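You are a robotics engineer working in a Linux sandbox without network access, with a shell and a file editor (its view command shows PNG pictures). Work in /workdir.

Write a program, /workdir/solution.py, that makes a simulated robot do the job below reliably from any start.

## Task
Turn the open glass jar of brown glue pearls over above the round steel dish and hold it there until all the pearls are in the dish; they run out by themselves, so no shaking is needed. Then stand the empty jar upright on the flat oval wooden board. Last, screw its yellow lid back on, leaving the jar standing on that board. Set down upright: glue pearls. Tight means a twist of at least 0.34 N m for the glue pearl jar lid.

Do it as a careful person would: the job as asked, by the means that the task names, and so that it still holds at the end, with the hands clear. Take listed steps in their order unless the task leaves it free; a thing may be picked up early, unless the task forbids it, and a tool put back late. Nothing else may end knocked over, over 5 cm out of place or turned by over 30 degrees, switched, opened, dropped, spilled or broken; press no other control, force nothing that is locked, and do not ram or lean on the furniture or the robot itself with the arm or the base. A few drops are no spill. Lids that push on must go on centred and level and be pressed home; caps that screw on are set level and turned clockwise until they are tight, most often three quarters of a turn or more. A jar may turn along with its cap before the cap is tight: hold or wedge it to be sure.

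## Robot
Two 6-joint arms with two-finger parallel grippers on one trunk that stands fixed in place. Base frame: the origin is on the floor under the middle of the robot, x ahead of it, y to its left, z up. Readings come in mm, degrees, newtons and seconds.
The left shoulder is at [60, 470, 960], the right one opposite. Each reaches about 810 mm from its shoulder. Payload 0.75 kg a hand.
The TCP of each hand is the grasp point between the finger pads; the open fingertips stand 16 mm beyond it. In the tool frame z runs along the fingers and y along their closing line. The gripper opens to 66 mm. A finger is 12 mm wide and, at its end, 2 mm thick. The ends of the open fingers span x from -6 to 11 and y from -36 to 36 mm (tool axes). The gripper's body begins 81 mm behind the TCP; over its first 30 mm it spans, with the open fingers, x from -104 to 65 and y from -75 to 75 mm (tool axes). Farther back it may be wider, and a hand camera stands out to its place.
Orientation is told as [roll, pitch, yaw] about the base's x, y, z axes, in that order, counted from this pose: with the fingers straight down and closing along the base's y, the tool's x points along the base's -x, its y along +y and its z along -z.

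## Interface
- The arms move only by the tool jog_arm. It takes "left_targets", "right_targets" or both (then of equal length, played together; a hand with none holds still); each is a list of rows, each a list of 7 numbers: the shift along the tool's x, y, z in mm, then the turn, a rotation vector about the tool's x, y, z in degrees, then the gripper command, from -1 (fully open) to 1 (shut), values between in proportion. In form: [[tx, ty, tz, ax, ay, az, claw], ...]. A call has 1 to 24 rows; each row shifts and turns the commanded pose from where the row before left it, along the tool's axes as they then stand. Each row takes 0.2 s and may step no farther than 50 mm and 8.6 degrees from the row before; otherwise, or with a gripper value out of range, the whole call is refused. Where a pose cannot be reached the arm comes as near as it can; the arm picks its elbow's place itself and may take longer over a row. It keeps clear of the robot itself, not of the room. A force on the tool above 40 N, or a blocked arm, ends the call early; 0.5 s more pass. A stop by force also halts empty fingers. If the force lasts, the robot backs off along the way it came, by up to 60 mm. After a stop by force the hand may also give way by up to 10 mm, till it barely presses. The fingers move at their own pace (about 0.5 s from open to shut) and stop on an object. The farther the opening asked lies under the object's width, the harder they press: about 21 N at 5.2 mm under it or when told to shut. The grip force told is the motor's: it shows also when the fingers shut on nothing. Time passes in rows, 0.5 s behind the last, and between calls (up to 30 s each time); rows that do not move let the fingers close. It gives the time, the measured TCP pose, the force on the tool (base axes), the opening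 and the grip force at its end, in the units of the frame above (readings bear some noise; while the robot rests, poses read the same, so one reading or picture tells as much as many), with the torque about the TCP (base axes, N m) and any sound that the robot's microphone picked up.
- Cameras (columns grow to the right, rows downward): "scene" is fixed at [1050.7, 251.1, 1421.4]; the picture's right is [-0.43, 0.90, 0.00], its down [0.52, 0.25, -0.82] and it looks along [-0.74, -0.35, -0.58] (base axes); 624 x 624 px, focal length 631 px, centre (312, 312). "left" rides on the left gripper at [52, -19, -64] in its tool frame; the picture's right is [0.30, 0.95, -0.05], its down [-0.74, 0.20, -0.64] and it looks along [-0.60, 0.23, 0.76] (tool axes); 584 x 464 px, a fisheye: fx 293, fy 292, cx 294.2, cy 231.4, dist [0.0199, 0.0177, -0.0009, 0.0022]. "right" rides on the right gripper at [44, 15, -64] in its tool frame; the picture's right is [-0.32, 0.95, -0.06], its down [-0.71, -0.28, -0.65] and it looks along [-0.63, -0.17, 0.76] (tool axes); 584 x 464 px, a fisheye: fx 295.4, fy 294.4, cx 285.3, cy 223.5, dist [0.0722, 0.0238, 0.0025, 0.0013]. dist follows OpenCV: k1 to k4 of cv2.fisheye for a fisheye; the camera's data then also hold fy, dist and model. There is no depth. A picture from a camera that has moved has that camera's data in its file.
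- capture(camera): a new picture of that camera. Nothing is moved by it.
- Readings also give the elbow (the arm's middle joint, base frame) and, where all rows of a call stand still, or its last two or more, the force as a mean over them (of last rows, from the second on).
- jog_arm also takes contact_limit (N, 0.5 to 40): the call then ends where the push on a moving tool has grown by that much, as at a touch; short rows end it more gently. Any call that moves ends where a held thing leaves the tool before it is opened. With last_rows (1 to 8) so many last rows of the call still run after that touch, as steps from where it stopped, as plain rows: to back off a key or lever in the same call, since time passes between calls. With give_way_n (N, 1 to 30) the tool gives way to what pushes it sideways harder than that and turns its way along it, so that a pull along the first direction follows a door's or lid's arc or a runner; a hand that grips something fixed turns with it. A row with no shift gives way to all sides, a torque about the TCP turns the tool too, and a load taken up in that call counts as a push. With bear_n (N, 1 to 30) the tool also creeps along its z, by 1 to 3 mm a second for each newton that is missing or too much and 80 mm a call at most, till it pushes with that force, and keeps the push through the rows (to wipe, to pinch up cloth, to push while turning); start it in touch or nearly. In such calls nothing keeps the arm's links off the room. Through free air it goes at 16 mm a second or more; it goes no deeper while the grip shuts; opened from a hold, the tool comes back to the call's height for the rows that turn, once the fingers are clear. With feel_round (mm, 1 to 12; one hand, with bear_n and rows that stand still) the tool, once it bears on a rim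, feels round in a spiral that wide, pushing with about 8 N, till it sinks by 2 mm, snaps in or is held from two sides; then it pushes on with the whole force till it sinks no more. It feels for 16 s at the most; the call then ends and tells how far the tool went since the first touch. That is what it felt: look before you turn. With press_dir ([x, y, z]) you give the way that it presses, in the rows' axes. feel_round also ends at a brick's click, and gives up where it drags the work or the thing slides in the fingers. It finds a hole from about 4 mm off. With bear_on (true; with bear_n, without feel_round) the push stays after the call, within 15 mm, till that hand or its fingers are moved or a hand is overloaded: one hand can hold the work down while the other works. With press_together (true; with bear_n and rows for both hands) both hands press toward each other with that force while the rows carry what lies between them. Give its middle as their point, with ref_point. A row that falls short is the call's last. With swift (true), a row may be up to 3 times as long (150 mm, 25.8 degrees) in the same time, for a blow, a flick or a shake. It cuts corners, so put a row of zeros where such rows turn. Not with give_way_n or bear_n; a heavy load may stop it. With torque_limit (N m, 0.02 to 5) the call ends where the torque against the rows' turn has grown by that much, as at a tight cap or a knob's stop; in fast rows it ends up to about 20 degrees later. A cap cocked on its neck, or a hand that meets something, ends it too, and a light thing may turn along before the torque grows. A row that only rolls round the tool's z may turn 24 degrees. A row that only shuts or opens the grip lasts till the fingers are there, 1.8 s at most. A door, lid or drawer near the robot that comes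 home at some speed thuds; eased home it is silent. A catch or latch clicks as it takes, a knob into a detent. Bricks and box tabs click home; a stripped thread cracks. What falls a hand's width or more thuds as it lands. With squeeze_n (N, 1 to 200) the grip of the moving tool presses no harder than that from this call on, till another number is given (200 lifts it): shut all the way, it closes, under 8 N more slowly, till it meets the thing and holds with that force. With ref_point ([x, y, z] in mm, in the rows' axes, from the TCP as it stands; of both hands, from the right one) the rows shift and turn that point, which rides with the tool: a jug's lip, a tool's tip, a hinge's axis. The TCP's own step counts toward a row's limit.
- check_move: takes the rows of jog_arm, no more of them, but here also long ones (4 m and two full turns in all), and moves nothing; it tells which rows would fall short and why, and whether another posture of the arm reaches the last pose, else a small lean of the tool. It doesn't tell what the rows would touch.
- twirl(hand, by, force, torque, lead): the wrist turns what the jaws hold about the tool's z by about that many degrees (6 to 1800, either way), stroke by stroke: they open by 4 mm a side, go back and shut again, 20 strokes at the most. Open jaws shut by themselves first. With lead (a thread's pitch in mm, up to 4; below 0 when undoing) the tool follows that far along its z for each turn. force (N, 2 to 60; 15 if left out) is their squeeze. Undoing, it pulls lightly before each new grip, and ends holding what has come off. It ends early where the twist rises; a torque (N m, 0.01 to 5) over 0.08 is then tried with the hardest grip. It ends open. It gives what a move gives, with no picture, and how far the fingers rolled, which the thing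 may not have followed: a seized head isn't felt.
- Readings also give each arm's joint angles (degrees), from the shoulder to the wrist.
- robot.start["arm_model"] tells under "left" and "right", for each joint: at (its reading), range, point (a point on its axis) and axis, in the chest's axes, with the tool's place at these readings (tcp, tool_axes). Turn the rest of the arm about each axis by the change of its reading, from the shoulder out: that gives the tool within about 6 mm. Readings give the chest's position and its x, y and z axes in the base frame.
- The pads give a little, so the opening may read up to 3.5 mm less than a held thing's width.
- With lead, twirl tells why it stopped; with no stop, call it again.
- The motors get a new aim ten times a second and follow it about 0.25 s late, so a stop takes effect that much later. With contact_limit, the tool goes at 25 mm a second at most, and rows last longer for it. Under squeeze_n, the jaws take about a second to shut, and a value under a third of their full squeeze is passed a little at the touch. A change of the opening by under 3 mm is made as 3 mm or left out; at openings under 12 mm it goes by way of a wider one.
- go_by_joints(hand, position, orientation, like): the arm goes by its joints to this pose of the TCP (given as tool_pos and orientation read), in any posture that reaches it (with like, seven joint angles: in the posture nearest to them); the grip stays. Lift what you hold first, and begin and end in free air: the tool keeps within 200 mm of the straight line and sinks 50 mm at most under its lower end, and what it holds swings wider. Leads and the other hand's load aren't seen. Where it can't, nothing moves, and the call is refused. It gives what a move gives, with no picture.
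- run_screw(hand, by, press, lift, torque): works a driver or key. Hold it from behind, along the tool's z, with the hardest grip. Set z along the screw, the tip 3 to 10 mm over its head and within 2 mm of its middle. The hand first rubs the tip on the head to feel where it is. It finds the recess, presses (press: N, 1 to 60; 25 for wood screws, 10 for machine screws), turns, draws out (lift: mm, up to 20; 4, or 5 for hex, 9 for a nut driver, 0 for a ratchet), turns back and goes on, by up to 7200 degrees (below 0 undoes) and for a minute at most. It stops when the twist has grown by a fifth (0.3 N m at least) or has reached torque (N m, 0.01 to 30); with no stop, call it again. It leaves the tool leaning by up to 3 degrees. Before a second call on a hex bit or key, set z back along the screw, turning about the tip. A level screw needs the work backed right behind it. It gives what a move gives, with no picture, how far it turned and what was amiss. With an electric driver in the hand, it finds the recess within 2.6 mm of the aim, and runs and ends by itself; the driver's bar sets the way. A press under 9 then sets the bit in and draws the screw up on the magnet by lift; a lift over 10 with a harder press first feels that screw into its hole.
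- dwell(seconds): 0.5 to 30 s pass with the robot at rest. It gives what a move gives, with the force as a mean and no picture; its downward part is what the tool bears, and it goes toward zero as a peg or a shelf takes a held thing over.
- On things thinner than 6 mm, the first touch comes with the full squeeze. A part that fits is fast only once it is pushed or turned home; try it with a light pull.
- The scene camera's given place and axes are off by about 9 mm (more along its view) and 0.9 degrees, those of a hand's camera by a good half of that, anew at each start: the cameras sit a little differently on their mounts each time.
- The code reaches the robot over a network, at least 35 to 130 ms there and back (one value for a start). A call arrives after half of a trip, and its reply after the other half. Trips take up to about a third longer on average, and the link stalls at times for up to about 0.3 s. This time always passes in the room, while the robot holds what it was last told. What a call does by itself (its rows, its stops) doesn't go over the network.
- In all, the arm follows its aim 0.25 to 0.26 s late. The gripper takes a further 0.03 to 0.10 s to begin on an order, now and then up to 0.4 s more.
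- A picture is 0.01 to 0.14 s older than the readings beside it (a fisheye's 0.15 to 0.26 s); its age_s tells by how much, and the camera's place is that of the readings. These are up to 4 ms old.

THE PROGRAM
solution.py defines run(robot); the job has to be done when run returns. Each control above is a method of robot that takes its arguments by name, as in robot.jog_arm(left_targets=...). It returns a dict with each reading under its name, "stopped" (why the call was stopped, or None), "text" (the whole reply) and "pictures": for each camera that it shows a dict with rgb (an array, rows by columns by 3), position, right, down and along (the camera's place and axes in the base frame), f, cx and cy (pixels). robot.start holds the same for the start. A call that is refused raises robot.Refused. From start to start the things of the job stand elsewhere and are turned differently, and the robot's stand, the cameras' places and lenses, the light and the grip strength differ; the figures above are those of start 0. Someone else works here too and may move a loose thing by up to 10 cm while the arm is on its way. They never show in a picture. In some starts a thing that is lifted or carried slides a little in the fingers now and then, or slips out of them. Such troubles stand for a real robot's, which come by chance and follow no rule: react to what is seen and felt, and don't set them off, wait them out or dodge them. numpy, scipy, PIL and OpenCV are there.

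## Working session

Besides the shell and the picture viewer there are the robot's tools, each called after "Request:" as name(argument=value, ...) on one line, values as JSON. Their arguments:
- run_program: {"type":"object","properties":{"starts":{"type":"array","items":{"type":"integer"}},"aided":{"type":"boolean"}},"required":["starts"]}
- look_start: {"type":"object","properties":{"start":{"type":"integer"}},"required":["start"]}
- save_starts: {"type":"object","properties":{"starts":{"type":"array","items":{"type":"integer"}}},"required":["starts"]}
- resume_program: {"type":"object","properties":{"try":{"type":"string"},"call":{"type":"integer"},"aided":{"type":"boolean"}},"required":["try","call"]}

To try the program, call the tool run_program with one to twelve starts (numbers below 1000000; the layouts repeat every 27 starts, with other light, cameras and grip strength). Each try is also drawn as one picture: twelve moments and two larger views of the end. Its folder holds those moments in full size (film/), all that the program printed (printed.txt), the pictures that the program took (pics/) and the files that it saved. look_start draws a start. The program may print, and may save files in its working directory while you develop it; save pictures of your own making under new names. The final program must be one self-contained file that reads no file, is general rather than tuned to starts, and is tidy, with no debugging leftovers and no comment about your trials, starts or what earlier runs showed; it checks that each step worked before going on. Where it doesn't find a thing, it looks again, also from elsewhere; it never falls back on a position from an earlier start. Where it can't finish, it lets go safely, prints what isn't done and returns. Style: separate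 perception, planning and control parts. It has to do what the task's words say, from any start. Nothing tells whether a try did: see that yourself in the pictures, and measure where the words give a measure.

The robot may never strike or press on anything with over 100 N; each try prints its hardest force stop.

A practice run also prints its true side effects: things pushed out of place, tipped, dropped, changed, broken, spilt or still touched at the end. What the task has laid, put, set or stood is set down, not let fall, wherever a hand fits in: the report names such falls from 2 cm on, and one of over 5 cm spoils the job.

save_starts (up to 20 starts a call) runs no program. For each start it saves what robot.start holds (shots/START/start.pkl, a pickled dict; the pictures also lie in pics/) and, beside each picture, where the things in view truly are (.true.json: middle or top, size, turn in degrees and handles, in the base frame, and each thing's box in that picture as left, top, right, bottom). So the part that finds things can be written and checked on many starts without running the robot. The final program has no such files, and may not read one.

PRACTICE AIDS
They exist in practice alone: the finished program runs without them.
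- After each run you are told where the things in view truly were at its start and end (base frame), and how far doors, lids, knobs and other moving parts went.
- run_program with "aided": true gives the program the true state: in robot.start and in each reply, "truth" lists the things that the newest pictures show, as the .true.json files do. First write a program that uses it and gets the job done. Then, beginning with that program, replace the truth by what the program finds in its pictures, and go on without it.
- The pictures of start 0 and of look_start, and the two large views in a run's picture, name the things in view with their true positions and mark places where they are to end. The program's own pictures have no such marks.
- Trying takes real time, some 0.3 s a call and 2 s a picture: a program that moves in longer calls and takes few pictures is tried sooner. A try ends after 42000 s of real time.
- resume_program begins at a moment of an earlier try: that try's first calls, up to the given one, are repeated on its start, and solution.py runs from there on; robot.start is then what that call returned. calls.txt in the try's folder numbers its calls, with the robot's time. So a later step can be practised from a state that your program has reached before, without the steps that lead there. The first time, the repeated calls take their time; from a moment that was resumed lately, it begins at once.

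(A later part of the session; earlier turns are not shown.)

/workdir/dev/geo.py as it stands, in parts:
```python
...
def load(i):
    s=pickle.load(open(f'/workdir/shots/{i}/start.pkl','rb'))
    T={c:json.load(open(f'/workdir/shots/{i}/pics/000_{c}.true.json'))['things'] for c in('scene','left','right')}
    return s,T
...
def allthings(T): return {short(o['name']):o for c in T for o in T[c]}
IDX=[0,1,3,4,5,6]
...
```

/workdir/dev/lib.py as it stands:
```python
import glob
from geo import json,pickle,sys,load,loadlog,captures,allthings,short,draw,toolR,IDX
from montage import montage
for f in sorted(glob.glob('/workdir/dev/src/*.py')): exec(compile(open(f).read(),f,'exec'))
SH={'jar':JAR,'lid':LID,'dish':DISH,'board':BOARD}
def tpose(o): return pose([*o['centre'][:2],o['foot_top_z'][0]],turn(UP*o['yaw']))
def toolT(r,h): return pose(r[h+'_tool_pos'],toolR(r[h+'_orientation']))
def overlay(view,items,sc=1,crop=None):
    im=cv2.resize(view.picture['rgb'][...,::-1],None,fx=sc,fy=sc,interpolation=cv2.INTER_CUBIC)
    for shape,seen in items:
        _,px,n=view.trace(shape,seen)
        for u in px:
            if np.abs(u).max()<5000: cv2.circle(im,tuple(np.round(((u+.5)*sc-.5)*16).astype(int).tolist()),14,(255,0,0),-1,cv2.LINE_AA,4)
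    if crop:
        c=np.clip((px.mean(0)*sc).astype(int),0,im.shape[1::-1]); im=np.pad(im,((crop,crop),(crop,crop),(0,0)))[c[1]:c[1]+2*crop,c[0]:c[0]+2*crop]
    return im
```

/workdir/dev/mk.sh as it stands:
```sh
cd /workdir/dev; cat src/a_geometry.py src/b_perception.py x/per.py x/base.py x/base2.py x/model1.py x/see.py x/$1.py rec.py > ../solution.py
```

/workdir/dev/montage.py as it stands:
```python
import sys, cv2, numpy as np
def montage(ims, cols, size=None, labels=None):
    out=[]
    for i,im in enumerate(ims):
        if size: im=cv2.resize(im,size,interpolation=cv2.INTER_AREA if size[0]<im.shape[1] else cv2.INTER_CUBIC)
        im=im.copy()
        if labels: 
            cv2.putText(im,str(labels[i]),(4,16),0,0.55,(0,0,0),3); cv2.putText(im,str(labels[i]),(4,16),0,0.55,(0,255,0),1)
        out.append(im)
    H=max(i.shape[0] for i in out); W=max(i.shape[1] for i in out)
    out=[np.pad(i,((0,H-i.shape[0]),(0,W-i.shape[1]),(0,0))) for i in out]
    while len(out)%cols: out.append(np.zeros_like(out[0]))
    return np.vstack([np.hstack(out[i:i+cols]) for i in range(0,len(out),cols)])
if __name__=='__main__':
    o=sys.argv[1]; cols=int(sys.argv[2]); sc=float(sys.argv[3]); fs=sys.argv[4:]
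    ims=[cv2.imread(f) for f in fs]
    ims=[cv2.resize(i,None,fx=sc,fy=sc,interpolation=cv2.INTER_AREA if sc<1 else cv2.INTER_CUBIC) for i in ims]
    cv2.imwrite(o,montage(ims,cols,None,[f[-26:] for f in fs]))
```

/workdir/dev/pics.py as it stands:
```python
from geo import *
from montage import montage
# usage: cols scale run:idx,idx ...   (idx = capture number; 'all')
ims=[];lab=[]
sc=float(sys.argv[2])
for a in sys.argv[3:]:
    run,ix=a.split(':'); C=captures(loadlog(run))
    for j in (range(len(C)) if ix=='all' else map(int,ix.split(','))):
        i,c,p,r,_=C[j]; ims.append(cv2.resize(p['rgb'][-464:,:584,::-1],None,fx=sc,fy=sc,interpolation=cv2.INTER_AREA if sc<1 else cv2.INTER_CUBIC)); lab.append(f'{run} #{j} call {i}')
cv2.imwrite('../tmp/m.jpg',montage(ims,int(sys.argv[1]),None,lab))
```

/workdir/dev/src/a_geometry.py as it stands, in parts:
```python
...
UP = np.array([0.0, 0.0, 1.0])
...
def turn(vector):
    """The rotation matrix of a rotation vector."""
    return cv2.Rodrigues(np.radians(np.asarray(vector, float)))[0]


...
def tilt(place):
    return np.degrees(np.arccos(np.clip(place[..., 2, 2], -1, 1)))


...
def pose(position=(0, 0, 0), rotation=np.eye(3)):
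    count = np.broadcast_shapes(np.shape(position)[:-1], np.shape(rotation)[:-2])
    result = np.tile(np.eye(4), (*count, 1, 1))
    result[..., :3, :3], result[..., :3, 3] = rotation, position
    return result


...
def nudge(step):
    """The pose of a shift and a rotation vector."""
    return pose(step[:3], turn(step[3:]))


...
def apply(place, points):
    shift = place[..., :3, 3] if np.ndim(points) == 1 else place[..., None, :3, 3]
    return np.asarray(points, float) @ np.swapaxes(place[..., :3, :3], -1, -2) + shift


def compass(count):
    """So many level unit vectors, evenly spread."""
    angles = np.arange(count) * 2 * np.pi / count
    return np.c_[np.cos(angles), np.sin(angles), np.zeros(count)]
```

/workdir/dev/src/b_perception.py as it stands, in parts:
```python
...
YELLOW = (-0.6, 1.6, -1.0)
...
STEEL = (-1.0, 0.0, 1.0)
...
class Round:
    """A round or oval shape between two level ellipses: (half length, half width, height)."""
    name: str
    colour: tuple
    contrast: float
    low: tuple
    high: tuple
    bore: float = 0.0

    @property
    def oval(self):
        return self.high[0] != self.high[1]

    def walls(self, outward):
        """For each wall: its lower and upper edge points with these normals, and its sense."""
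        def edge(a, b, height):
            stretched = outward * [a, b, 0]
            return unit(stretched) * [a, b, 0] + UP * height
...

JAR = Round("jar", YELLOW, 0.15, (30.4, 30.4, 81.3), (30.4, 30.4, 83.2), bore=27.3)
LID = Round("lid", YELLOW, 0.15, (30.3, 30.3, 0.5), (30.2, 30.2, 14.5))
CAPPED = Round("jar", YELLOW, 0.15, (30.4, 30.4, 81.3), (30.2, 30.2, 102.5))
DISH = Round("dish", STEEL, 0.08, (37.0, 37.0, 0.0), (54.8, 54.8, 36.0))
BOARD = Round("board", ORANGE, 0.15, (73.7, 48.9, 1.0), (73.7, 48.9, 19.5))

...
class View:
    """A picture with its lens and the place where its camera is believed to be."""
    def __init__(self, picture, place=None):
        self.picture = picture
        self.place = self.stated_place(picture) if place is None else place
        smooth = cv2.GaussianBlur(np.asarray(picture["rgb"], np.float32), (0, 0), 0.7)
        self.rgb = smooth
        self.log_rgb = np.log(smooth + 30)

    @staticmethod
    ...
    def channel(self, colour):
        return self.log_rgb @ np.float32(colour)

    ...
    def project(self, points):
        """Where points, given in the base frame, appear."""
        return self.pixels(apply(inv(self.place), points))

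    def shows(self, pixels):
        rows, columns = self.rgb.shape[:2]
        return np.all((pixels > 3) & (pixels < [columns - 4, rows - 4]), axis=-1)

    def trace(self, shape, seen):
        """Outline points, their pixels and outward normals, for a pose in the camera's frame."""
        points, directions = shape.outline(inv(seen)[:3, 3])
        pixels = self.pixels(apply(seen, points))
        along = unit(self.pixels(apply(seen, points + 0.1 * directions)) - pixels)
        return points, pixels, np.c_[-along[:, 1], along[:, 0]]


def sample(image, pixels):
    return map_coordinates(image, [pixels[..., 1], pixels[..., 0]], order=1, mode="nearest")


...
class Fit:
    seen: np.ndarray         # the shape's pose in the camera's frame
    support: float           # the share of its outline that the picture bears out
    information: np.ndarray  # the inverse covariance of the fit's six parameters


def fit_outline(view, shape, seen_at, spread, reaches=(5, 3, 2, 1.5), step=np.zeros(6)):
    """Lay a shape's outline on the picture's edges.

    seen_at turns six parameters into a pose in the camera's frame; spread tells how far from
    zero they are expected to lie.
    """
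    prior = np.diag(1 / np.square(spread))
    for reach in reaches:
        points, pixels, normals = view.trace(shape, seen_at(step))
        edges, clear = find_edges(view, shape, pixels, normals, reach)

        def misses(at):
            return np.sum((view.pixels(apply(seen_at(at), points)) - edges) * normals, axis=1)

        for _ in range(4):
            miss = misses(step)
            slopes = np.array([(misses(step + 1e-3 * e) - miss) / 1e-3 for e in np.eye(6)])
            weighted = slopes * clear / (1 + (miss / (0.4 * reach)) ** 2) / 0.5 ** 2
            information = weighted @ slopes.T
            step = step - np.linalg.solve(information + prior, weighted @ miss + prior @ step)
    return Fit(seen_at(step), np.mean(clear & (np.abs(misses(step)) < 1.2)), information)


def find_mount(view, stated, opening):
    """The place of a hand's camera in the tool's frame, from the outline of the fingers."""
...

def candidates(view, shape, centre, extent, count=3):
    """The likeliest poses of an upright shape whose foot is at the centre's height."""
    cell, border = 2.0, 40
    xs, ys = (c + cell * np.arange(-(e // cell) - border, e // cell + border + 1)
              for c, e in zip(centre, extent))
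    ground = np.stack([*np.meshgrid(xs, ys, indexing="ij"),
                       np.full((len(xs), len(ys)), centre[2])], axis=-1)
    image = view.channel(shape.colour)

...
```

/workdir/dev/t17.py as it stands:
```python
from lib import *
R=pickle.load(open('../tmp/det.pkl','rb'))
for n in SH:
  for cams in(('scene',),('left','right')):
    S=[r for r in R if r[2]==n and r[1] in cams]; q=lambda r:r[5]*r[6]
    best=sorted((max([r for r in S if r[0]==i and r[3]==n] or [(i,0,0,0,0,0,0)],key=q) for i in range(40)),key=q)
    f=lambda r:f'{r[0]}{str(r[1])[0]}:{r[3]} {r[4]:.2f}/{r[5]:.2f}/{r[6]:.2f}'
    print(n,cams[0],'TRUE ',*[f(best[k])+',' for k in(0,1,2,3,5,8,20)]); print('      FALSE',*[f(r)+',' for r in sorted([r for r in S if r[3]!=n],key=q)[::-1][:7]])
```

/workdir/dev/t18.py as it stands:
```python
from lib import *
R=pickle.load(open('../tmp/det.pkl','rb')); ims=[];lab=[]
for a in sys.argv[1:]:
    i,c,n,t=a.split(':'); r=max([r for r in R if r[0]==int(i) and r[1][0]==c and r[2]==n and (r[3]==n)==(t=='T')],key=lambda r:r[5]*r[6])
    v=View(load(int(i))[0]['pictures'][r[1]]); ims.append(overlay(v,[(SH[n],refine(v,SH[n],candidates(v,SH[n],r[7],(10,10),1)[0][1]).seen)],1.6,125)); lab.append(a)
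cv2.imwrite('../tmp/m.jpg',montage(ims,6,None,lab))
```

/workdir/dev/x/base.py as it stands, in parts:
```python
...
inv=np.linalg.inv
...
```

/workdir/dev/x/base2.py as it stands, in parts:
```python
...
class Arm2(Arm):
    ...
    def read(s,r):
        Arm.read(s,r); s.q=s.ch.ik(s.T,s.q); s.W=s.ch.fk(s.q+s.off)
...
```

View /workdir/start0/pics/000_scene.png

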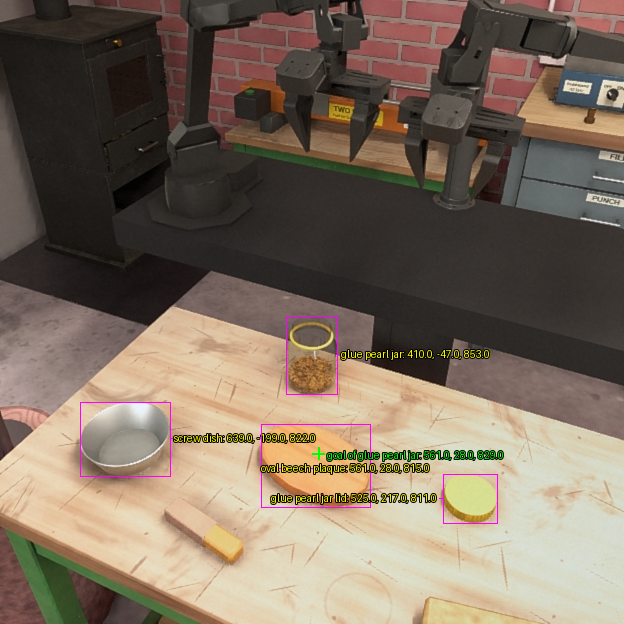

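```bash
cd /workdir/dev && cat > t20.py <<'E'
from lib import *
def poly(o,n):
    if n in SH: P=compass(72)*[o['size'][0]/2,o['size'][1]/2,0]
    else:
        P=compass(144); P=P/np.abs(P).max(1,keepdims=True)*[o['size'][0]/2,o['size'][1]/2,0]
    return apply(tpose(o),P)
G={}
for i in range(40):
    s,T=load(i); A=allthings(T)
    assert all(o['tilt']==0 for o in A.values())
    for a,b in itertools.combinations(sorted(A),2):
        G.setdefault((a,b),[]).append(norm(poly(A[a],a)[:,None]-poly(A[b],b),axis=2).min())
    if 'crepe' in A: c=A['crepe']['size']
for k,v in G.items(): print(k,np.round(np.sort(v)[:5]))
print(c); print(s['pictures']['left'].keys(), s.keys())
E
python3 t20.py; python3 t18.py 1:s:dish:T 1:r:dish:T 5:s:dish:T 7:l:dish:T 13:r:dish:T 22:s:dish:T 1:s:board:T 18:s:board:T 26:s:board:T 14:l:board:T 18:l:board:T 11:r:board:T
```

```text
('board', 'dish') [105. 105. 116. 116. 130.]
('board', 'jar') [29. 34. 49. 50. 51.]
('board', 'lid') [33. 35. 36. 40. 40.]
('dish', 'jar') [38. 38. 45. 47. 47.]
('dish', 'lid') [281. 309. 313. 324. 338.]
('jar', 'lid') [163. 170. 177. 208. 208.]
('board', 'wax') [25. 25. 27. 27. 49.]
('dish', 'wax') [33. 54. 85. 85. 88.]
('jar', 'wax') [35. 35. 41. 41. 41.]
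('lid', 'wax') [121. 139. 139. 156. 156.]
('board', 'crepe') [27. 28. 52. 94. 94.]
('crepe', 'dish') [292. 292. 320. 320. 335.]
('crepe', 'jar') [189. 201. 202. 207. 209.]
('crepe', 'lid') [25. 25. 50. 50. 55.]
('crepe', 'wax') [ 94. 119. 119. 135. 135.]
[180.0, 36.0, 35.0]
dict_keys(['position', 'right', 'down', 'along', 'f', 'cx', 'cy', 'fy', 'dist', 'model', 'age_s', 'rgb']) dict_keys(['stopped', 'text', 't', 'left_tool_pos', 'left_orientation', 'left_force', 'left_torque', 'left_opening', 'left_grasp_force', 'left_joint angles', 'left_elbow', 'right_tool_pos', 'right_orientation', 'right_force', 'right_torque', 'right_opening', 'right_grasp_force', 'right_joint angles', 'right_elbow', 'chest position', 'chest axes', 'pictures', 'arm_model'])
```

View /workdir/tmp/m.jpg

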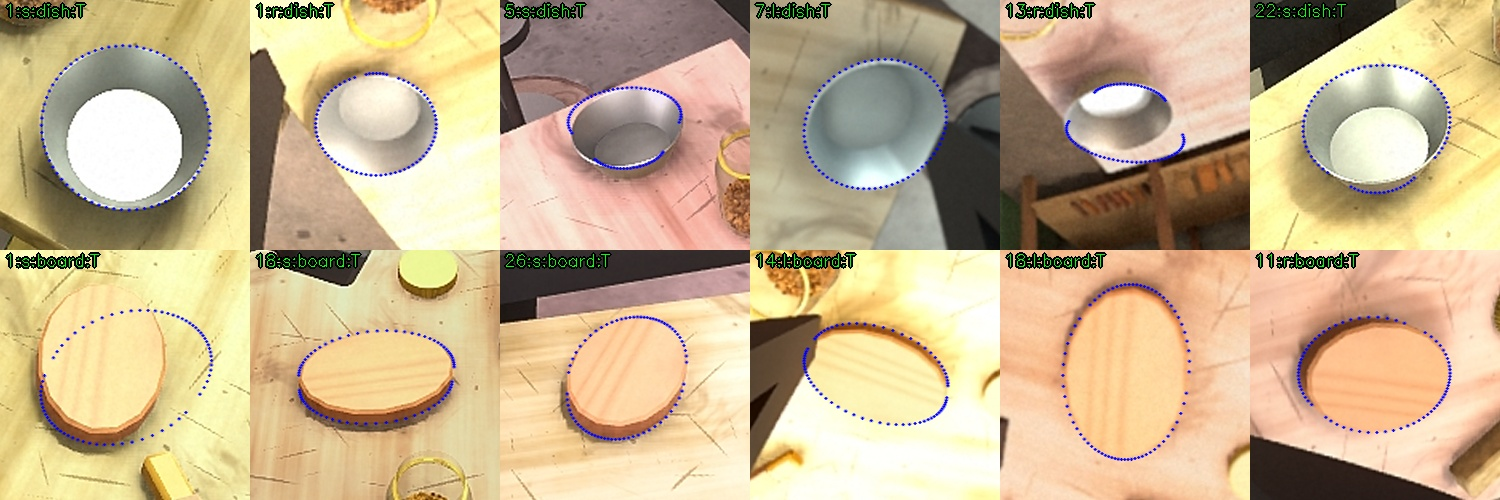

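```bash
cd /workdir/dev && python3 - <<'E'
import re
p='src/b_perception.py'; s=open(p).read()
s=s.replace('''DISH = Round("dish", STEEL, 0.08, (37.0, 37.0, 0.0), (54.8, 54.8, 36.0))''','''DISH = Round("dish", STEEL, 0.08, (54.8, 54.8, 35.5), (54.8, 54.8, 36.0))''')
s=s.replace('''        smooth = cv2.GaussianBlur(np.asarray(picture["rgb"], np.float32), (0, 0), 0.7)
        self.rgb = smooth
        self.log_rgb = np.log(smooth + 30)
''','''        self.rgb = cv2.GaussianBlur(np.asarray(picture["rgb"], np.float32), (0, 0), 0.7)
        self.log_rgb = np.log(self.rgb + 30)
        self.open = np.zeros(self.rgb.shape[:2], np.uint8)
        self.open[4:-4, 4:-4] = 1
''')
s=s.replace('''        rows, columns = self.rgb.shape[:2]
        return np.all((pixels > 3) & (pixels < [columns - 4, rows - 4]), axis=-1)
''','''        return sample(self.open, pixels) > 0

    def hide(self, points):
        """Disregard what lies behind a convex body, given by points in the base frame."""
        seen = apply(inv(self.place), points)
        if seen[:, 2].min() > 5:
            hull = cv2.convexHull(np.int32(self.pixels(seen)))
            cv2.fillConvexPoly(self.open, hull, 0)
            cv2.polylines(self.open, [hull], True, 0, 9)
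''')
s=s.replace('''    support: float           # the share of its outline that the picture bears out
''','''    in_view: float           # the share of its outline that is in view
    support: float           # the share of that part which the picture bears out
''')
s=s.replace('''    return Fit(seen_at(step), np.mean(clear & (np.abs(misses(step)) < 1.2)), information)
''','''    in_view = view.shows(pixels).mean()
    support = np.mean(clear & (np.abs(misses(step)) < 1.3)) / max(in_view, 0.3)
    return Fit(seen_at(step), in_view, support, information)
''')
i=s.index('def candidates(')
s=s[:i]+'''def candidates(view, shape, centre, extent):
    """Scores and poses of the likeliest upright shapes with their foot at the centre's height."""
    cell, border = 2.0, 40
    xs, ys = (c + cell * np.arange(-(e // cell) - border, e // cell + border + 1)
              for c, e in zip(centre, extent))
    ground = np.stack([*np.meshgrid(xs, ys, indexing="ij"),
                       np.full((len(xs), len(ys)), centre[2])], axis=-1)
    image = view.channel(shape.colour)

    def slopes(height):
        pixels = view.project(ground + UP * height)
        flat = cv2.GaussianBlur(sample(image, pixels), (0, 0), shape.blur)
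        slope = np.stack(np.gradient(flat), axis=-1) * view.shows(pixels)[..., None]
        return slope / (norm(slope, axis=-1, keepdims=True) + 0.2 * shape.contrast / max(shape.blur, 1))

    def window(array, point):
        i, j = np.round(point[:2] / cell).astype(int) + border
        return array[i:i + len(xs) - 2 * border, j:j + len(ys) - 2 * border]

    low_slopes, high_slopes = slopes(shape.low[2]), slopes(shape.high[2])
    to_eye = np.float32(view.place[:3, 3] - window(ground, np.zeros(3)))
    yaws = [turn(UP * yaw) for yaw in (range(0, 180, 10) if shape.oval else [0])]
    scores = np.zeros((len(yaws), *to_eye.shape[:2]), np.float32)
    for outward in compass(32):
        on_low, on_high = (s @ np.float32(-outward[:2]) for s in (low_slopes, high_slopes))
        on_low, on_high = on_low * np.abs(on_low), on_high * np.abs(on_high)
        for score, yaw in zip(scores, yaws):
            for low, high, sense in shape.walls(outward @ yaw):
                low, high = yaw @ low, yaw @ high
                facing = sense * (to_eye @ np.float32(outward) - high @ outward) > 0
                at_low = facing == (to_eye[0, 0, 2] > low[2])
                score += sense * np.where(at_low, window(on_low, low), window(on_high, high))
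    best = scores.max(axis=0) / (64 if shape.bore else 32)
    return [(best[i, j], pose(ground[i + border, j + border], yaws[scores[:, i, j].argmax()]))
            for i, j in np.argwhere((best == maximum_filter(best, 11)) & (best > 0.03))]


def refine(view, shape, place, lean=4.0, reaches=(5, 3, 2, 1.5)):
    """Fit a shape that is within a few pixels of this place."""
    before, after = inv(view.place) @ place @ shape.top, inv(shape.top)
    return fit_outline(view, shape, lambda step: before @ nudge(step) @ after,
                       (10, 10, 10, lean, lean, 10 if shape.oval else 1e-3), reaches)


def filling(view, shape, seen):
    """The share of a shape's face that has more of its colour than the surroundings have."""
    image = view.channel(shape.colour)
    rim = next(shape.walls(compass(36)))[1]

    def colours(pixels):
        return np.ma.array(sample(image, pixels), mask=~view.shows(pixels))

    def rings(*scales):
        return colours(view.pixels(apply(seen, [rim * [scale, scale, 1] for scale in scales])))

    if shape.bore:
        face, around = rings(0.85, 0.9, 0.95).max(axis=0), rings(0.3, 0.6, 1.15)
    else:
        _, pixels, normals = view.trace(shape, seen)
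        face, around = rings(0.3, 0.6, 0.85), colours(pixels + 5 * normals)
    if not (face.count() and around.count()):
        return 0.0
    return np.mean(face.compressed() > np.median(around.compressed()) + shape.excess)


def search(view, shape, centre, extent, heights):
    """The fits of an upright shape round a centre, each after its quality, the best first."""
    found = [c for height in heights for c in candidates(view, shape, centre + UP * height, extent)]
    found.sort(key=lambda candidate: -candidate[0])
    fits = [refine(view, shape, place) for _, place in found[:6]]
    rated = [(fit.support * filling(view, shape, fit.seen), fit) for fit in fits]
    return sorted(rated, key=lambda pair: -pair[0] * np.sqrt(pair[1].in_view))
'''
s=s.replace('''    contrast: float
    low: tuple
    high: tuple
    bore: float = 0.0

    @property''','''    contrast: float  # the usual step of that colour at the shape's edge
    excess: float    # the least by which its face exceeds its surroundings in that colour
    blur: float      # the smoothing that suits a search for it
    low: tuple
    high: tuple
    bore: float = 0.0

    @property
    def top(self):
        return pose(UP * self.high[2])

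    @property''')
s=s.replace('Round("jar", YELLOW, 0.15, (30.4, 30.4, 81.3), (30.4','Round("jar", YELLOW, 0.15, 0.075, 0.6, (30.4, 30.4, 81.3), (30.4')
s=s.replace('Round("lid", YELLOW, 0.15,','Round("lid", YELLOW, 0.15, 0.045, 1.0,').replace('Round("jar", YELLOW, 0.15, (','Round("jar", YELLOW, 0.15, 0.045, 1.0, (')
s=s.replace('STEEL, 0.08,','STEEL, 0.08, 0.025, 1.0,').replace('ORANGE, 0.15,','ORANGE, 0.15, -0.1, 1.6,')
open(p,'w').write(s)
E
cat > t16.py <<'E'
from lib import *
import time
from multiprocessing import Pool
def fingers(w):
    z=np.array([15.5,-10,-35]); d=15.5-z
    return [np.array([[x,s*y,zz] for zz,dd in zip(z,d) for x in(-1-.36*dd,8.7+.2*dd) for y in(w/2+.1*dd,w/2+1.8+.43*dd)]) for s in(-1,1)]
def one(i):
    s,T=load(i); A=allthings(T); out=[]
    for cam in('scene','left','right'):
        v=View(s['pictures'][cam])
        if cam!='scene':
            Tl=toolT(s,cam); v.place=Tl@find_mount(v,inv(Tl)@v.place,66)[0]
            for F in fingers(66): v.hide(apply(Tl,F))
        for n,sh in SH.items():
            for q,f in search(v,sh,np.array([480,0,800.]),(300,450),(0,) if cam=='scene' else(-15,15)):
                W=v.place@f.seen
                near=min(A,key=lambda k:norm(W[:2,3]-A[k]['centre'][:2])); d=norm(W[:2,3]-A[near]['centre'][:2])
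                out.append((i,cam,n,near if d<70 else '-',f.in_view,f.support,filling(v,sh,f.seen),W[:3,3],tilt(W),f.seen))
    return out
if __name__=='__main__':
    t0=time.time(); R=sum(Pool(2).map(one,range(40)),[]); pickle.dump(R,open('../tmp/det.pkl','wb')); print(time.time()-t0)
E
cat > t18.py <<'E'
from lib import *
R=pickle.load(open('../tmp/det.pkl','rb')); ims=[];lab=[]
for a in sys.argv[1:]:
    i,c,n,t=a.split(':'); r=max([r for r in R if r[0]==int(i) and r[1][0]==c and r[2]==n and (r[3]==n)==(t=='T')],key=lambda r:r[5]*r[6])
    v=View(load(int(i))[0]['pictures'][r[1]]); ims.append(overlay(v,[(SH[n],r[9])],1.6,125)); lab.append(a)
cv2.imwrite('../tmp/m.jpg',montage(ims,6,None,lab))
E
python3 t16.py && python3 t17.py
```

```text
54.99130392074585
jar scene TRUE  36s:jar 1.00/0.61/0.61, 28s:jar 1.00/0.88/0.78, 10s:jar 1.00/0.82/0.94, 18s:jar 1.00/0.90/1.00, 29s:jar 1.00/0.94/1.00, 33s:jar 1.00/0.96/1.00, 30s:jar 1.00/0.99/1.00,
      FALSE 11s:- 0.60/0.42/0.86, 21s:- 1.00/0.43/0.83, 26s:- 0.46/0.27/1.00, 22s:lid 1.00/0.49/0.53, 18s:- 0.33/0.33/0.75, 1s:lid 1.00/0.51/0.47, 14s:lid 1.00/0.43/0.56,
jar left TRUE  6r:jar 0.06/0.19/0.00, 230:0 0.00/0.00/0.00, 10l:jar 1.00/0.78/1.00, 14r:jar 0.76/0.89/0.93, 33r:jar 1.00/0.94/0.97, 18l:jar 0.75/0.96/1.00, 11r:jar 1.00/1.00/1.00,
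      FALSE 21r:wax 0.54/1.00/1.00, 28r:- 0.38/0.85/1.00, 28r:- 0.35/0.76/1.00, 8r:- 0.32/0.74/1.00, 8r:- 0.33/0.71/1.00, 11l:lid 0.65/0.70/1.00, 1l:lid 0.54/0.79/0.86,
lid scene TRUE  200:0 0.00/0.00/0.00, 32s:lid 1.00/0.81/0.82, 10s:lid 1.00/0.81/1.00, 14s:lid 1.00/0.88/0.97, 27s:lid 1.00/0.97/1.00, 19s:lid 1.00/0.99/1.00, 15s:lid 1.00/1.00/1.00,
      FALSE 20s:- 1.00/1.00/1.00, 19s:jar 1.00/0.92/1.00, 35s:jar 1.00/0.90/1.00, 6s:jar 1.00/0.89/1.00, 8s:jar 1.00/0.85/1.00, 39s:jar 1.00/0.83/1.00, 4s:jar 1.00/0.85/0.97,
lid left TRUE  200:0 0.00/0.00/0.00, 26l:lid 1.00/0.46/0.05, 15l:lid 0.49/0.63/0.13, 14l:lid 1.00/0.58/0.99, 1l:lid 0.54/0.92/0.75, 32l:lid 1.00/0.86/1.00, 12r:lid 0.68/1.00/1.00,
      FALSE 20l:- 1.00/1.00/1.00, 20l:- 1.00/1.00/1.00, 19l:jar 1.00/1.00/1.00, 19l:jar 1.00/1.00/1.00, 20r:- 1.00/0.99/1.00, 20r:- 1.00/0.99/1.00, 10l:jar 1.00/0.96/1.00,
dish scene TRUE  14s:dish 1.00/0.81/1.00, 4s:dish 1.00/0.83/1.00, 25s:dish 1.00/0.85/1.00, 6s:dish 1.00/0.88/1.00, 16s:dish 1.00/0.94/1.00, 7s:dish 1.00/0.97/1.00, 3s:dish 1.00/1.00/1.00,
      FALSE 17s:- 0.42/1.00/1.00, 31s:- 1.00/0.90/1.00, 36s:- 0.76/0.78/1.00, 21s:- 1.00/0.92/0.72, 28s:board 1.00/0.64/1.00, 18s:- 1.00/0.57/0.99, 21s:- 1.00/0.90/0.60,
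dish left TRUE  230:0 0.00/0.00/0.00, 13r:dish 1.00/0.56/1.00, 4l:dish 0.60/0.58/1.00, 19r:dish 1.00/0.69/0.94, 38r:dish 1.00/0.75/1.00, 15r:dish 1.00/0.86/1.00, 21l:dish 1.00/0.99/1.00,
      FALSE 34l:- 0.32/1.00/1.00, 26l:board 1.00/0.99/0.99, 7l:- 0.40/0.97/1.00, 37r:- 0.32/0.96/1.00, 21l:- 1.00/0.94/1.00, 21l:- 1.00/0.94/1.00, 8r:- 0.49/0.94/1.00,
board scene TRUE  28s:board 1.00/0.83/0.84, 26s:board 1.00/0.71/1.00, 1s:board 1.00/0.74/1.00, 15s:board 1.00/0.76/1.00, 37s:board 1.00/0.82/1.00, 11s:board 1.00/0.89/1.00, 8s:board 1.00/1.00/1.00,
      FALSE 4s:jar 1.00/0.67/1.00, 21s:wax 1.00/0.65/1.00, 26s:jar 1.00/0.65/0.97, 25s:jar 1.00/0.61/1.00, 35s:jar 1.00/0.60/1.00, 21s:wax 1.00/0.60/1.00, 4s:jar 1.00/0.60/1.00,
board left TRUE  13l:board 1.00/0.56/0.93, 26r:board 1.00/0.53/1.00, 7r:board 1.00/0.79/1.00, 18l:board 1.00/0.81/1.00, 4r:board 1.00/0.82/1.00, 25l:board 1.00/0.88/1.00, 0r:board 0.44/1.00/1.00,
      FALSE 12r:jar 0.36/0.96/1.00, 10l:jar 1.00/0.90/1.00, 33r:- 1.00/0.88/1.00, 39r:jar 0.43/0.87/1.00, 39r:jar 0.43/0.87/1.00, 33r:- 1.00/0.86/1.00, 25r:jar 1.00/0.86/1.00,
```

```bash
cd /workdir/dev && python3 t18.py 36:s:jar:T 28:s:jar:T 6:r:jar:T 26:l:lid:T 15:l:lid:T 14:l:lid:T 26:l:dish:F 13:r:dish:T 19:r:dish:T 21:l:dish:F 31:s:dish:F 14:s:dish:T 28:s:board:T 1:s:board:T 13:l:board:T 26:r:board:T 33:r:board:F 10:l:board:F && python3 -c "
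from lib import *
ims=[load(i)[0]['pictures'][c]['rgb'][...,::-1] for i,c in((23,'left'),(23,'right'),(26,'left'),(6,'right'),(15,'left'),(13,'left'))]
cv2.imwrite('../tmp/m2.jpg',montage(ims,3))"
```

```text
(no output)
```

View /workdir/tmp/m.jpg

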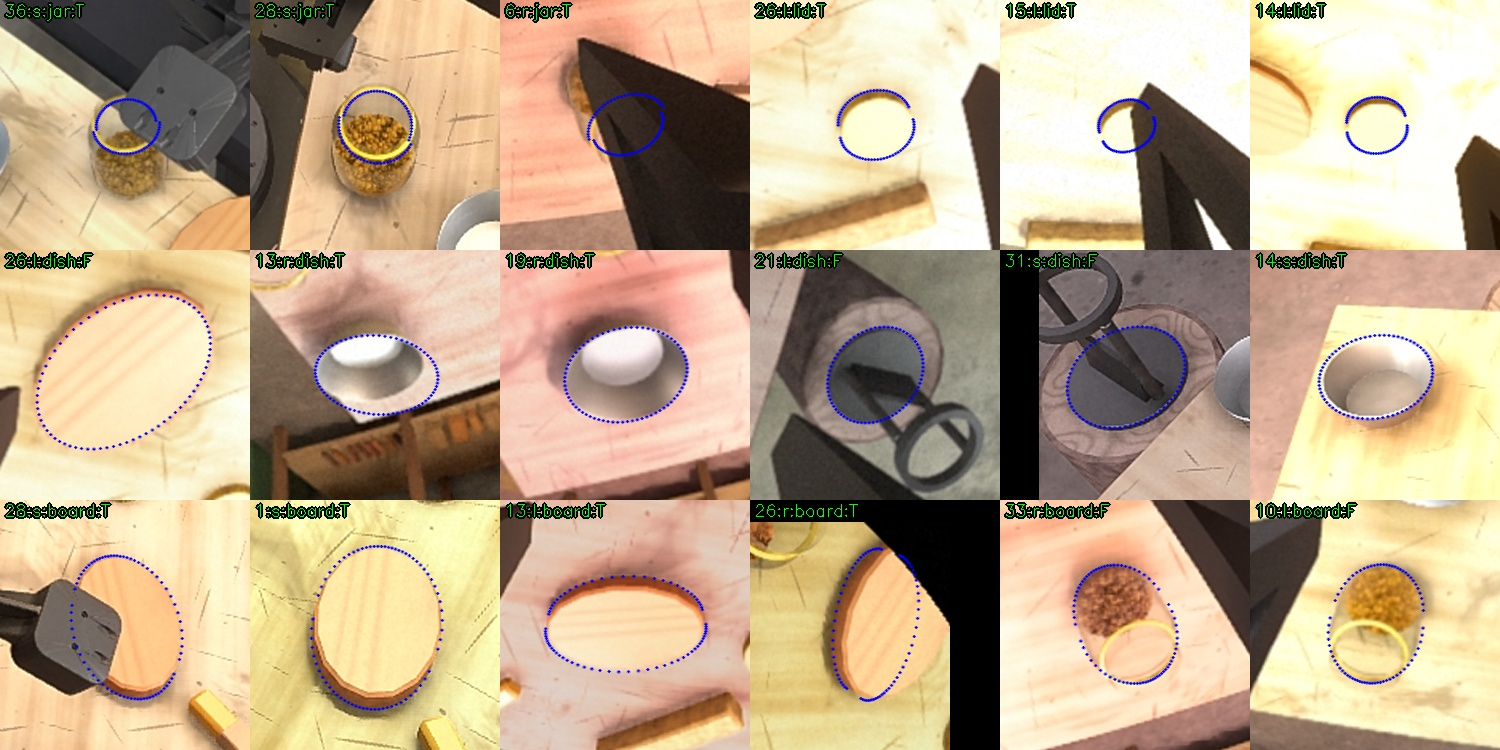

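View /workdir/tmp/m2.jpg

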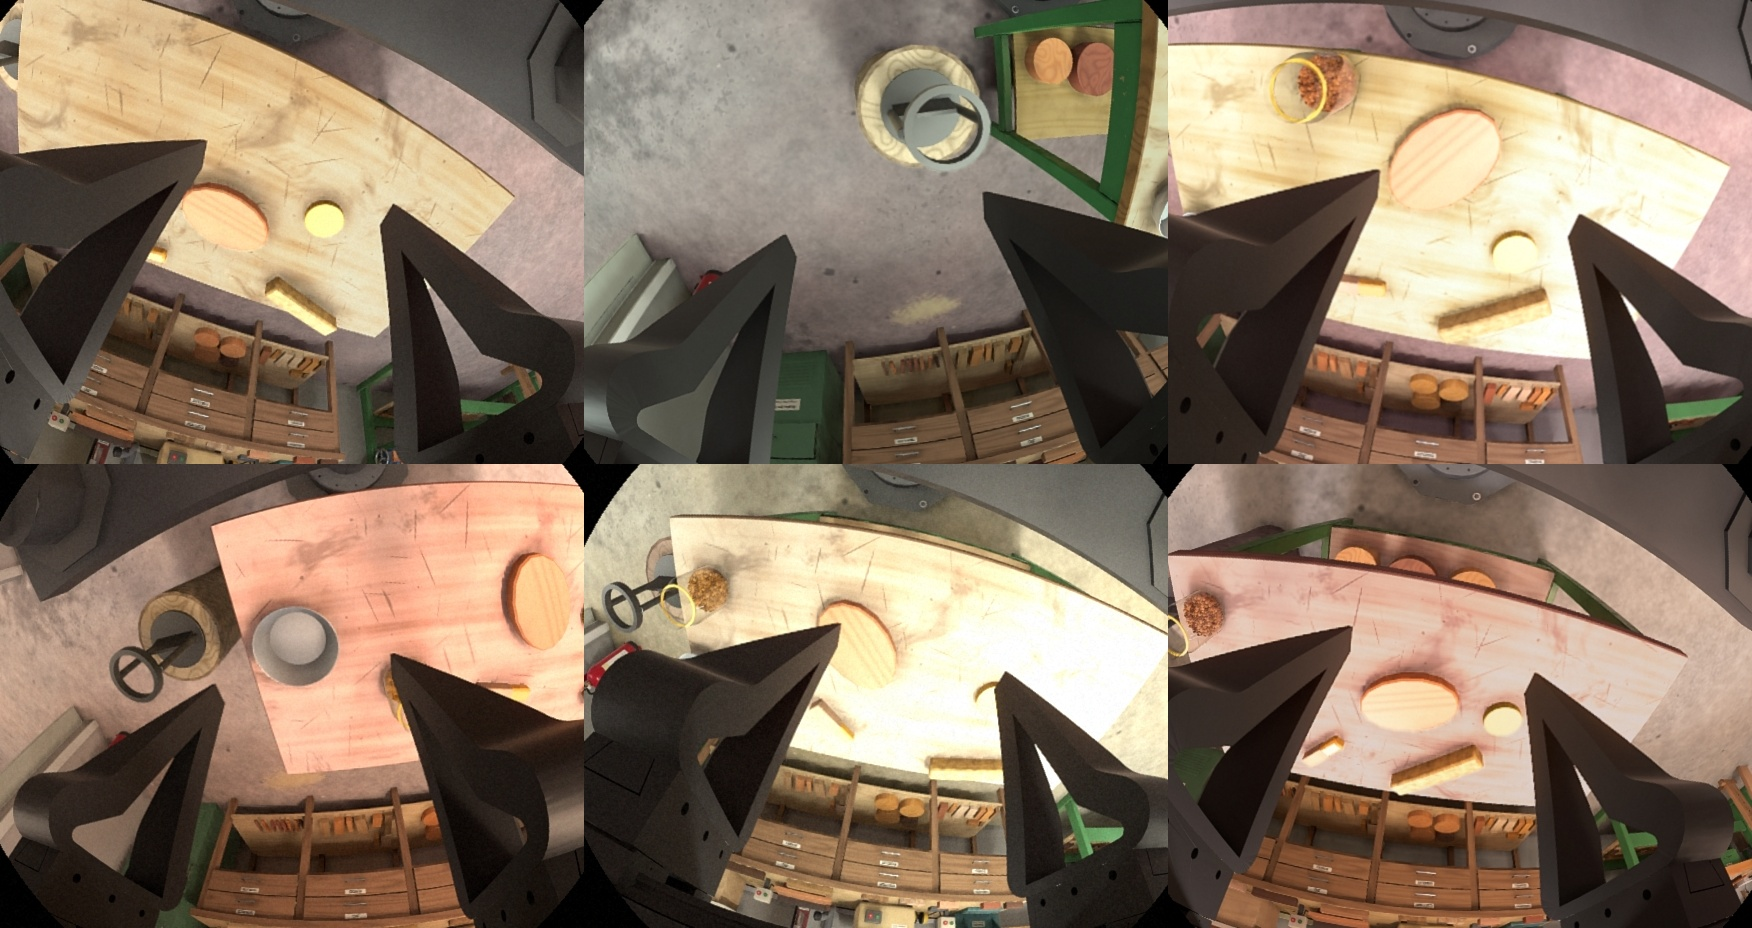

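```bash
cd /workdir/dev && python3 -c "
from lib import *
for i in range(40):
    s,T=load(i); print(i,*[(np.round(s[h+'_tool_pos']).astype(int).tolist(),np.round(s[h+'_joint angles']).astype(int)[IDX].tolist()) for h in('left','right')],np.round(s['pictures']['scene']['position']),s['chest position'])
"; cat x/model1.py | head -c 1500; python3 pics.py 4 0.7 009_start1:all; ls ../runs
```

```text
0 ([277, 89, 1084], [60, 17, 62, 0, 102, 60]) ([275, -92, 1110], [60, 18, 56, 0, 107, 60]) [1051.  251. 1421.] [0.1, -0.1, 959.9]
1 ([278, 83, 1078], [60, 18, 62, 0, 101, 60]) ([264, -120, 1124], [60, 12, 62, 0, 107, 60]) [ 612. -492. 1575.] [0.1, -0.0, 960.1]
2 ([284, 60, 1073], [61, 24, 54, 0, 103, 61]) ([344, -238, 1074], [39, 2, 85, 0, 94, 39]) [ 781.  -96. 1633.] [0.1, 0.2, 959.9]
3 ([269, 108, 1073], [60, 12, 72, 0, 97, 60]) ([314, -164, 1072], [50, 8, 77, 0, 95, 50]) [ 602. -527. 1629.] [-0.0, -0.1, 960.0]
4 ([279, 80, 1077], [61, 19, 61, 0, 101, 61]) ([312, -168, 1100], [50, 8, 72, 0, 100, 50]) [1162.  291. 1734.] [0.0, 0.1, 960.1]
5 ([263, 125, 1071], [60, 9, 77, 0, 95, 60]) ([263, -123, 1123], [60, 11, 64, 0, 106, 60]) [ 620.  474. 1527.] [-0.1, -0.0, 960.3]
6 ([261, 128, 1084], [60, 8, 75, 0, 97, 60]) ([314, -164, 1084], [50, 8, 75, 0, 98, 50]) [ 862.  363. 1443.] [-0.1, -0.0, 959.8]
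7 ([266, 117, 1072], [60, 10, 74, 0, 96, 60]) ([277, -87, 1071], [60, 17, 65, 0, 99, 60]) [ 918.  311. 1486.] [-0.2, -0.0, 960.1]
8 ([266, 117, 1081], [60, 10, 72, 0, 98, 60]) ([306, -179, 1081], [50, 5, 80, 0, 96, 50]) [ 868.  -37. 1655.] [-0.1, 0.1, 960.1]
9 ([345, 238, 1091], [39, 2, 81, 0, 97, 39]) ([288, -40, 1088], [62, 32, 38, 0, 111, 62]) [ 920.  -17. 1927.] [-0.1, 0.1, 959.9]
10 ([298, 193, 1095], [49, 2, 81, 0, 98, 49]) ([270, -107, 1074], [60, 13, 71, 0, 97, 60]) [ 907.   84. 1532.] [-0.1, 0.1, 959.9]
11 ([279, 80, 1084], [61, 19, 59, 0, 102, 61]) ([308, -176, 1084], [50, 6, 78, 0, 97, 50]) [ 631. -629. 1489.] [-0.1, 0.1, 959.9]
12 ([266, 115, 1083], [60, 11, 72, 0, 98, 60]) ([282, -72, 1082], [61, 22, 56, 0, 103, 61]) [ 723.  368. 1561.] [-0.0, 0.0, 960.0]
13 ([284, 57, 1082], [61, 26, 50, 0, 106, 61]) ([301, -187, 1085], [50, 3, 82, 0, 96, 50]) [ 503. -516. 1678.] [0.0, 0.0, 959.9]
14 ([265, 119, 1122], [60, 12, 62, 0, 106, 60]) ([266, -117, 1073], [60, 11, 74, 0, 96, 60]) [ 258.  476. 1626.] [0.1, -0.0, 959.9]
15 ([265, 119, 1087], [60, 10, 72, 0, 99, 60]) ([261, -126, 1087], [60, 8, 74, 0, 98, 60]) [ 708. -456. 1566.] [-0.2, 0.2, 960.0]
16 ([259, 130, 1120], [60, 9, 67, 0, 105, 60]) ([279, -80, 1075], [61, 19, 61, 0, 100, 61]) [-163.  376. 1518.] [0.1, 0.0, 960.1]
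17 ([308, 175, 1072], [50, 6, 81, 0, 94, 50]) ([276, -90, 1106], [60, 18, 57, 0, 106, 60]) [ 702.  455. 1901.] [-0.0, 0.1, 959.8]
18 ([271, 106, 1116], [60, 15, 60, 0, 106, 60]) ([263, -122, 1072], [60, 9, 76, 0, 96, 60]) [ 402. -555. 1619.] [0.0, 0.0, 960.1]
19 ([279, 82, 1108], [60, 21, 52, 0, 108, 60]) ([304, -181, 1075], [50, 4, 82, 0, 94, 50]) [ 794.   -4. 1639.] [-0.0, -0.1, 959.9]
20 ([396, 470, 1136], [0, -2, 78, 0, 105, 0]) ([278, -221, 1140], [49, -3, 78, 0, 105, 49]) [ 862. -365. 1721.] [-0.0, -0.2, 959.9]
21 ([277, 88, 1111], [60, 19, 54, 0, 108, 60]) ([262, -124, 1121], [60, 10, 65, 0, 105, 60]) [ 920. -450. 1514.] [-0.2, 0.1, 960.0]
22 ([298, 192, 1089], [49, 2, 82, 0, 97, 49]) ([289, -32, 1088], [62, 35, 33, 0, 113, 62]) [ 761. -386. 1485.] [-0.0, -0.2, 960.0]
23 ([264, 120, 1120], [60, 11, 64, 0, 106, 60]) ([320, -726, 1072], [-44, 3, 84, 0, 95, -45]) [ 644.  508. 1566.] [0.0, 0.1, 960.0]
24 ([272, 103, 1074], [60, 14, 69, 0, 98, 60]) ([299, -191, 1097], [50, 2, 80, 0, 98, 49]) [ 426. -574. 1580.] [-0.2, 0.1, 959.9]
25 ([262, 126, 1080], [60, 8, 75, 0, 97, 60]) ([276, -90, 1080], [60, 17, 64, 0, 100, 60]) [ 586.  490. 1557.] [-0.0, 0.0, 960.1]
26 ([278, 83, 1080], [60, 19, 61, 0, 101, 60]) ([348, -232, 1081], [40, 3, 82, 0, 95, 39]) [ 984. -208. 1455.] [-0.2, -0.1, 959.9]
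27 ([269, 109, 1084], [60, 12, 69, 0, 99, 60]) ([311, -170, 1084], [50, 7, 77, 0, 97, 50]) [ 950. -253. 1560.] [-0.1, 0.1, 960.1]
28 ([272, 101, 1078], [60, 14, 68, 0, 99, 60]) ([306, -179, 1079], [50, 5, 80, 0, 96, 50]) [ 391. -462. 1672.] [0.1, 0.1, 959.9]
29 ([274, 95, 1105], [60, 17, 59, 0, 105, 60]) ([261, -126, 1125], [60, 10, 64, 0, 106, 60]) [ 930. -121. 1488.] [-0.0, -0.0, 959.9]
30 ([268, 112, 1072], [60, 12, 73, 0, 96, 60]) ([264, -119, 1102], [60, 11, 68, 0, 102, 60]) [ 693. -467. 1638.] [-0.2, -0.0, 959.9]
31 ([285, 53, 1076], [62, 26, 50, 0, 105, 62]) ([348, -233, 1077], [40, 3, 83, 0, 95, 39]) [ 710.  219. 1671.] [-0.2, -0.1, 960.1]
32 ([311, 171, 1071], [50, 6, 80, 0, 94, 50]) ([276, -89, 1070], [60, 17, 66, 0, 98, 60]) [ 768.    1. 1613.] [-0.2, -0.1, 960.1]
33 ([272, 103, 1084], [60, 14, 67, 0, 100, 60]) ([262, -126, 1084], [60, 9, 75, 0, 98, 60]) [ 835. -171. 1586.] [-0.1, 0.0, 960.0]
34 ([270, 106, 1110], [60, 14, 61, 0, 105, 60]) ([274, -93, 1070], [60, 16, 67, 0, 98, 60]) [ 711.  381. 1621.] [0.1, -0.1, 959.9]
35 ([273, 99, 1081], [60, 14, 67, 0, 99, 60]) ([261, -126, 1081], [60, 8, 76, 0, 97, 60]) [ 811. -564. 1490.] [-0.1, -0.1, 960.1]
36 ([304, 184, 1129], [50, 6, 70, 0, 105, 50]) ([284, -60, 1088], [61, 25, 49, 0, 107, 61]) [ 597.  346. 1656.] [0.2, -0.1, 959.7]
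37 ([310, 172, 1127], [50, 8, 66, 0, 106, 50]) ([269, -109, 1074], [60, 12, 72, 0, 97, 60]) [ 833.  349. 1492.] [-0.0, 0.1, 960.0]
38 ([287, 47, 1084], [62, 28, 44, 0, 108, 62]) ([302, -186, 1124], [50, 5, 72, 0, 104, 50]) [ 444. -612. 1581.] [0.1, 0.1, 960.1]
39 ([312, 167, 1124], [50, 9, 66, 0, 106, 50]) ([284, -61, 1082], [61, 24, 52, 0, 105, 61]) [ 757.  416. 1495.] [0.0, -0.1, 960.0]
MODEL={'arm_model': {'left': {'at': [60.51, 18.38, 0.0, 61.61, 0.05, 100.74, 60.48], 'range': [[-175.0, 175.0], [-104.0, 70.0], [0.0, 0.0], [2.0, 178.0], [-175.0, 175.0], [-105.0, 126.0], [-175.0, 175.0]], 'point': [[60.0, 470.0, -48.1], [60.0, 470.0, 0.0], [60.0, 470.0, 0.0], [134.4, 338.5, 265.9], [231.3, 167.0, 300.7], [279.8, 81.3, 318.1], [279.1, 82.4, 213.3]], 'axis': [[0.0, 0.0, -1.0], [0.8704, 0.4923, 0.0], [0.0, 0.0, 0.0], [0.8704, 0.4923, 0.0], [-0.4848, 0.8572, -0.1739], [0.8705, 0.4922, -0.0009], [0.0071, -0.0106, 0.9999]], 'slides': [False, False, False, False, False, False, False], 'tcp': [278.5, 83.4, 118.4], 'tool_axes': [[-1.0, -0.0001, 0.0063], [-0.0001, 0.9999, 0.0106], [-0.0063, 0.0106, -0.9999]]}, 'right': {'at': [59.71, 11.7, 0.0, 62.53, -0.01, 106.56, 59.67], 'range': [[-175.0, 175.0], [-104.0, 70.0], [0.0, 0.0], [2.0, 178.0], [-175.0, 175.0], [-105.0, 126.0], [-175.0, 175.0]], 'point': [[60.0, -470.0, -48.0], [60.0, -470.0, 0.0], [60.0, -470.0, 0.0], [120.1, -367.1, 281.7], [217.1, -200.9, 336.1], [265.7, -117.8, 363.2], [265.0, -119.1, 258.5]], 'axis': [[0.0, 0.0, 1.0], [-0.8635, 0.5043, 0.0], [0.0, 0.0, 0.0], [-0.8635, 0.5043, 0.0], [0.4853, 0.831, 0.2718], [-0.8635, 0.5043, -0.0001], [-0.0069, -0.0119, -0.9999]], 'slides': [False, False, False, False, False, False, False], 'tcp': [264.4, -120.2, 163.5], 'tool_axes': [[-1.0, 0.0001, 0.0061], [0.0, 0.9999, -0.0119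], [-0.0061, -0.0119, -0.9999]]}}, 'chest position': [0.1, -0.0, 960.1]}
MOUNT={'left': [003_start0
004_start0
005_start0
005_start1
005_start2
005_start7
006_start1
007_start1
008_start1
009_start1
010_start1
011_start1
012_start1
013_start1
014_start1
015_start1
015_start2
015_start3
016_start1
017_start1
018_start1
```

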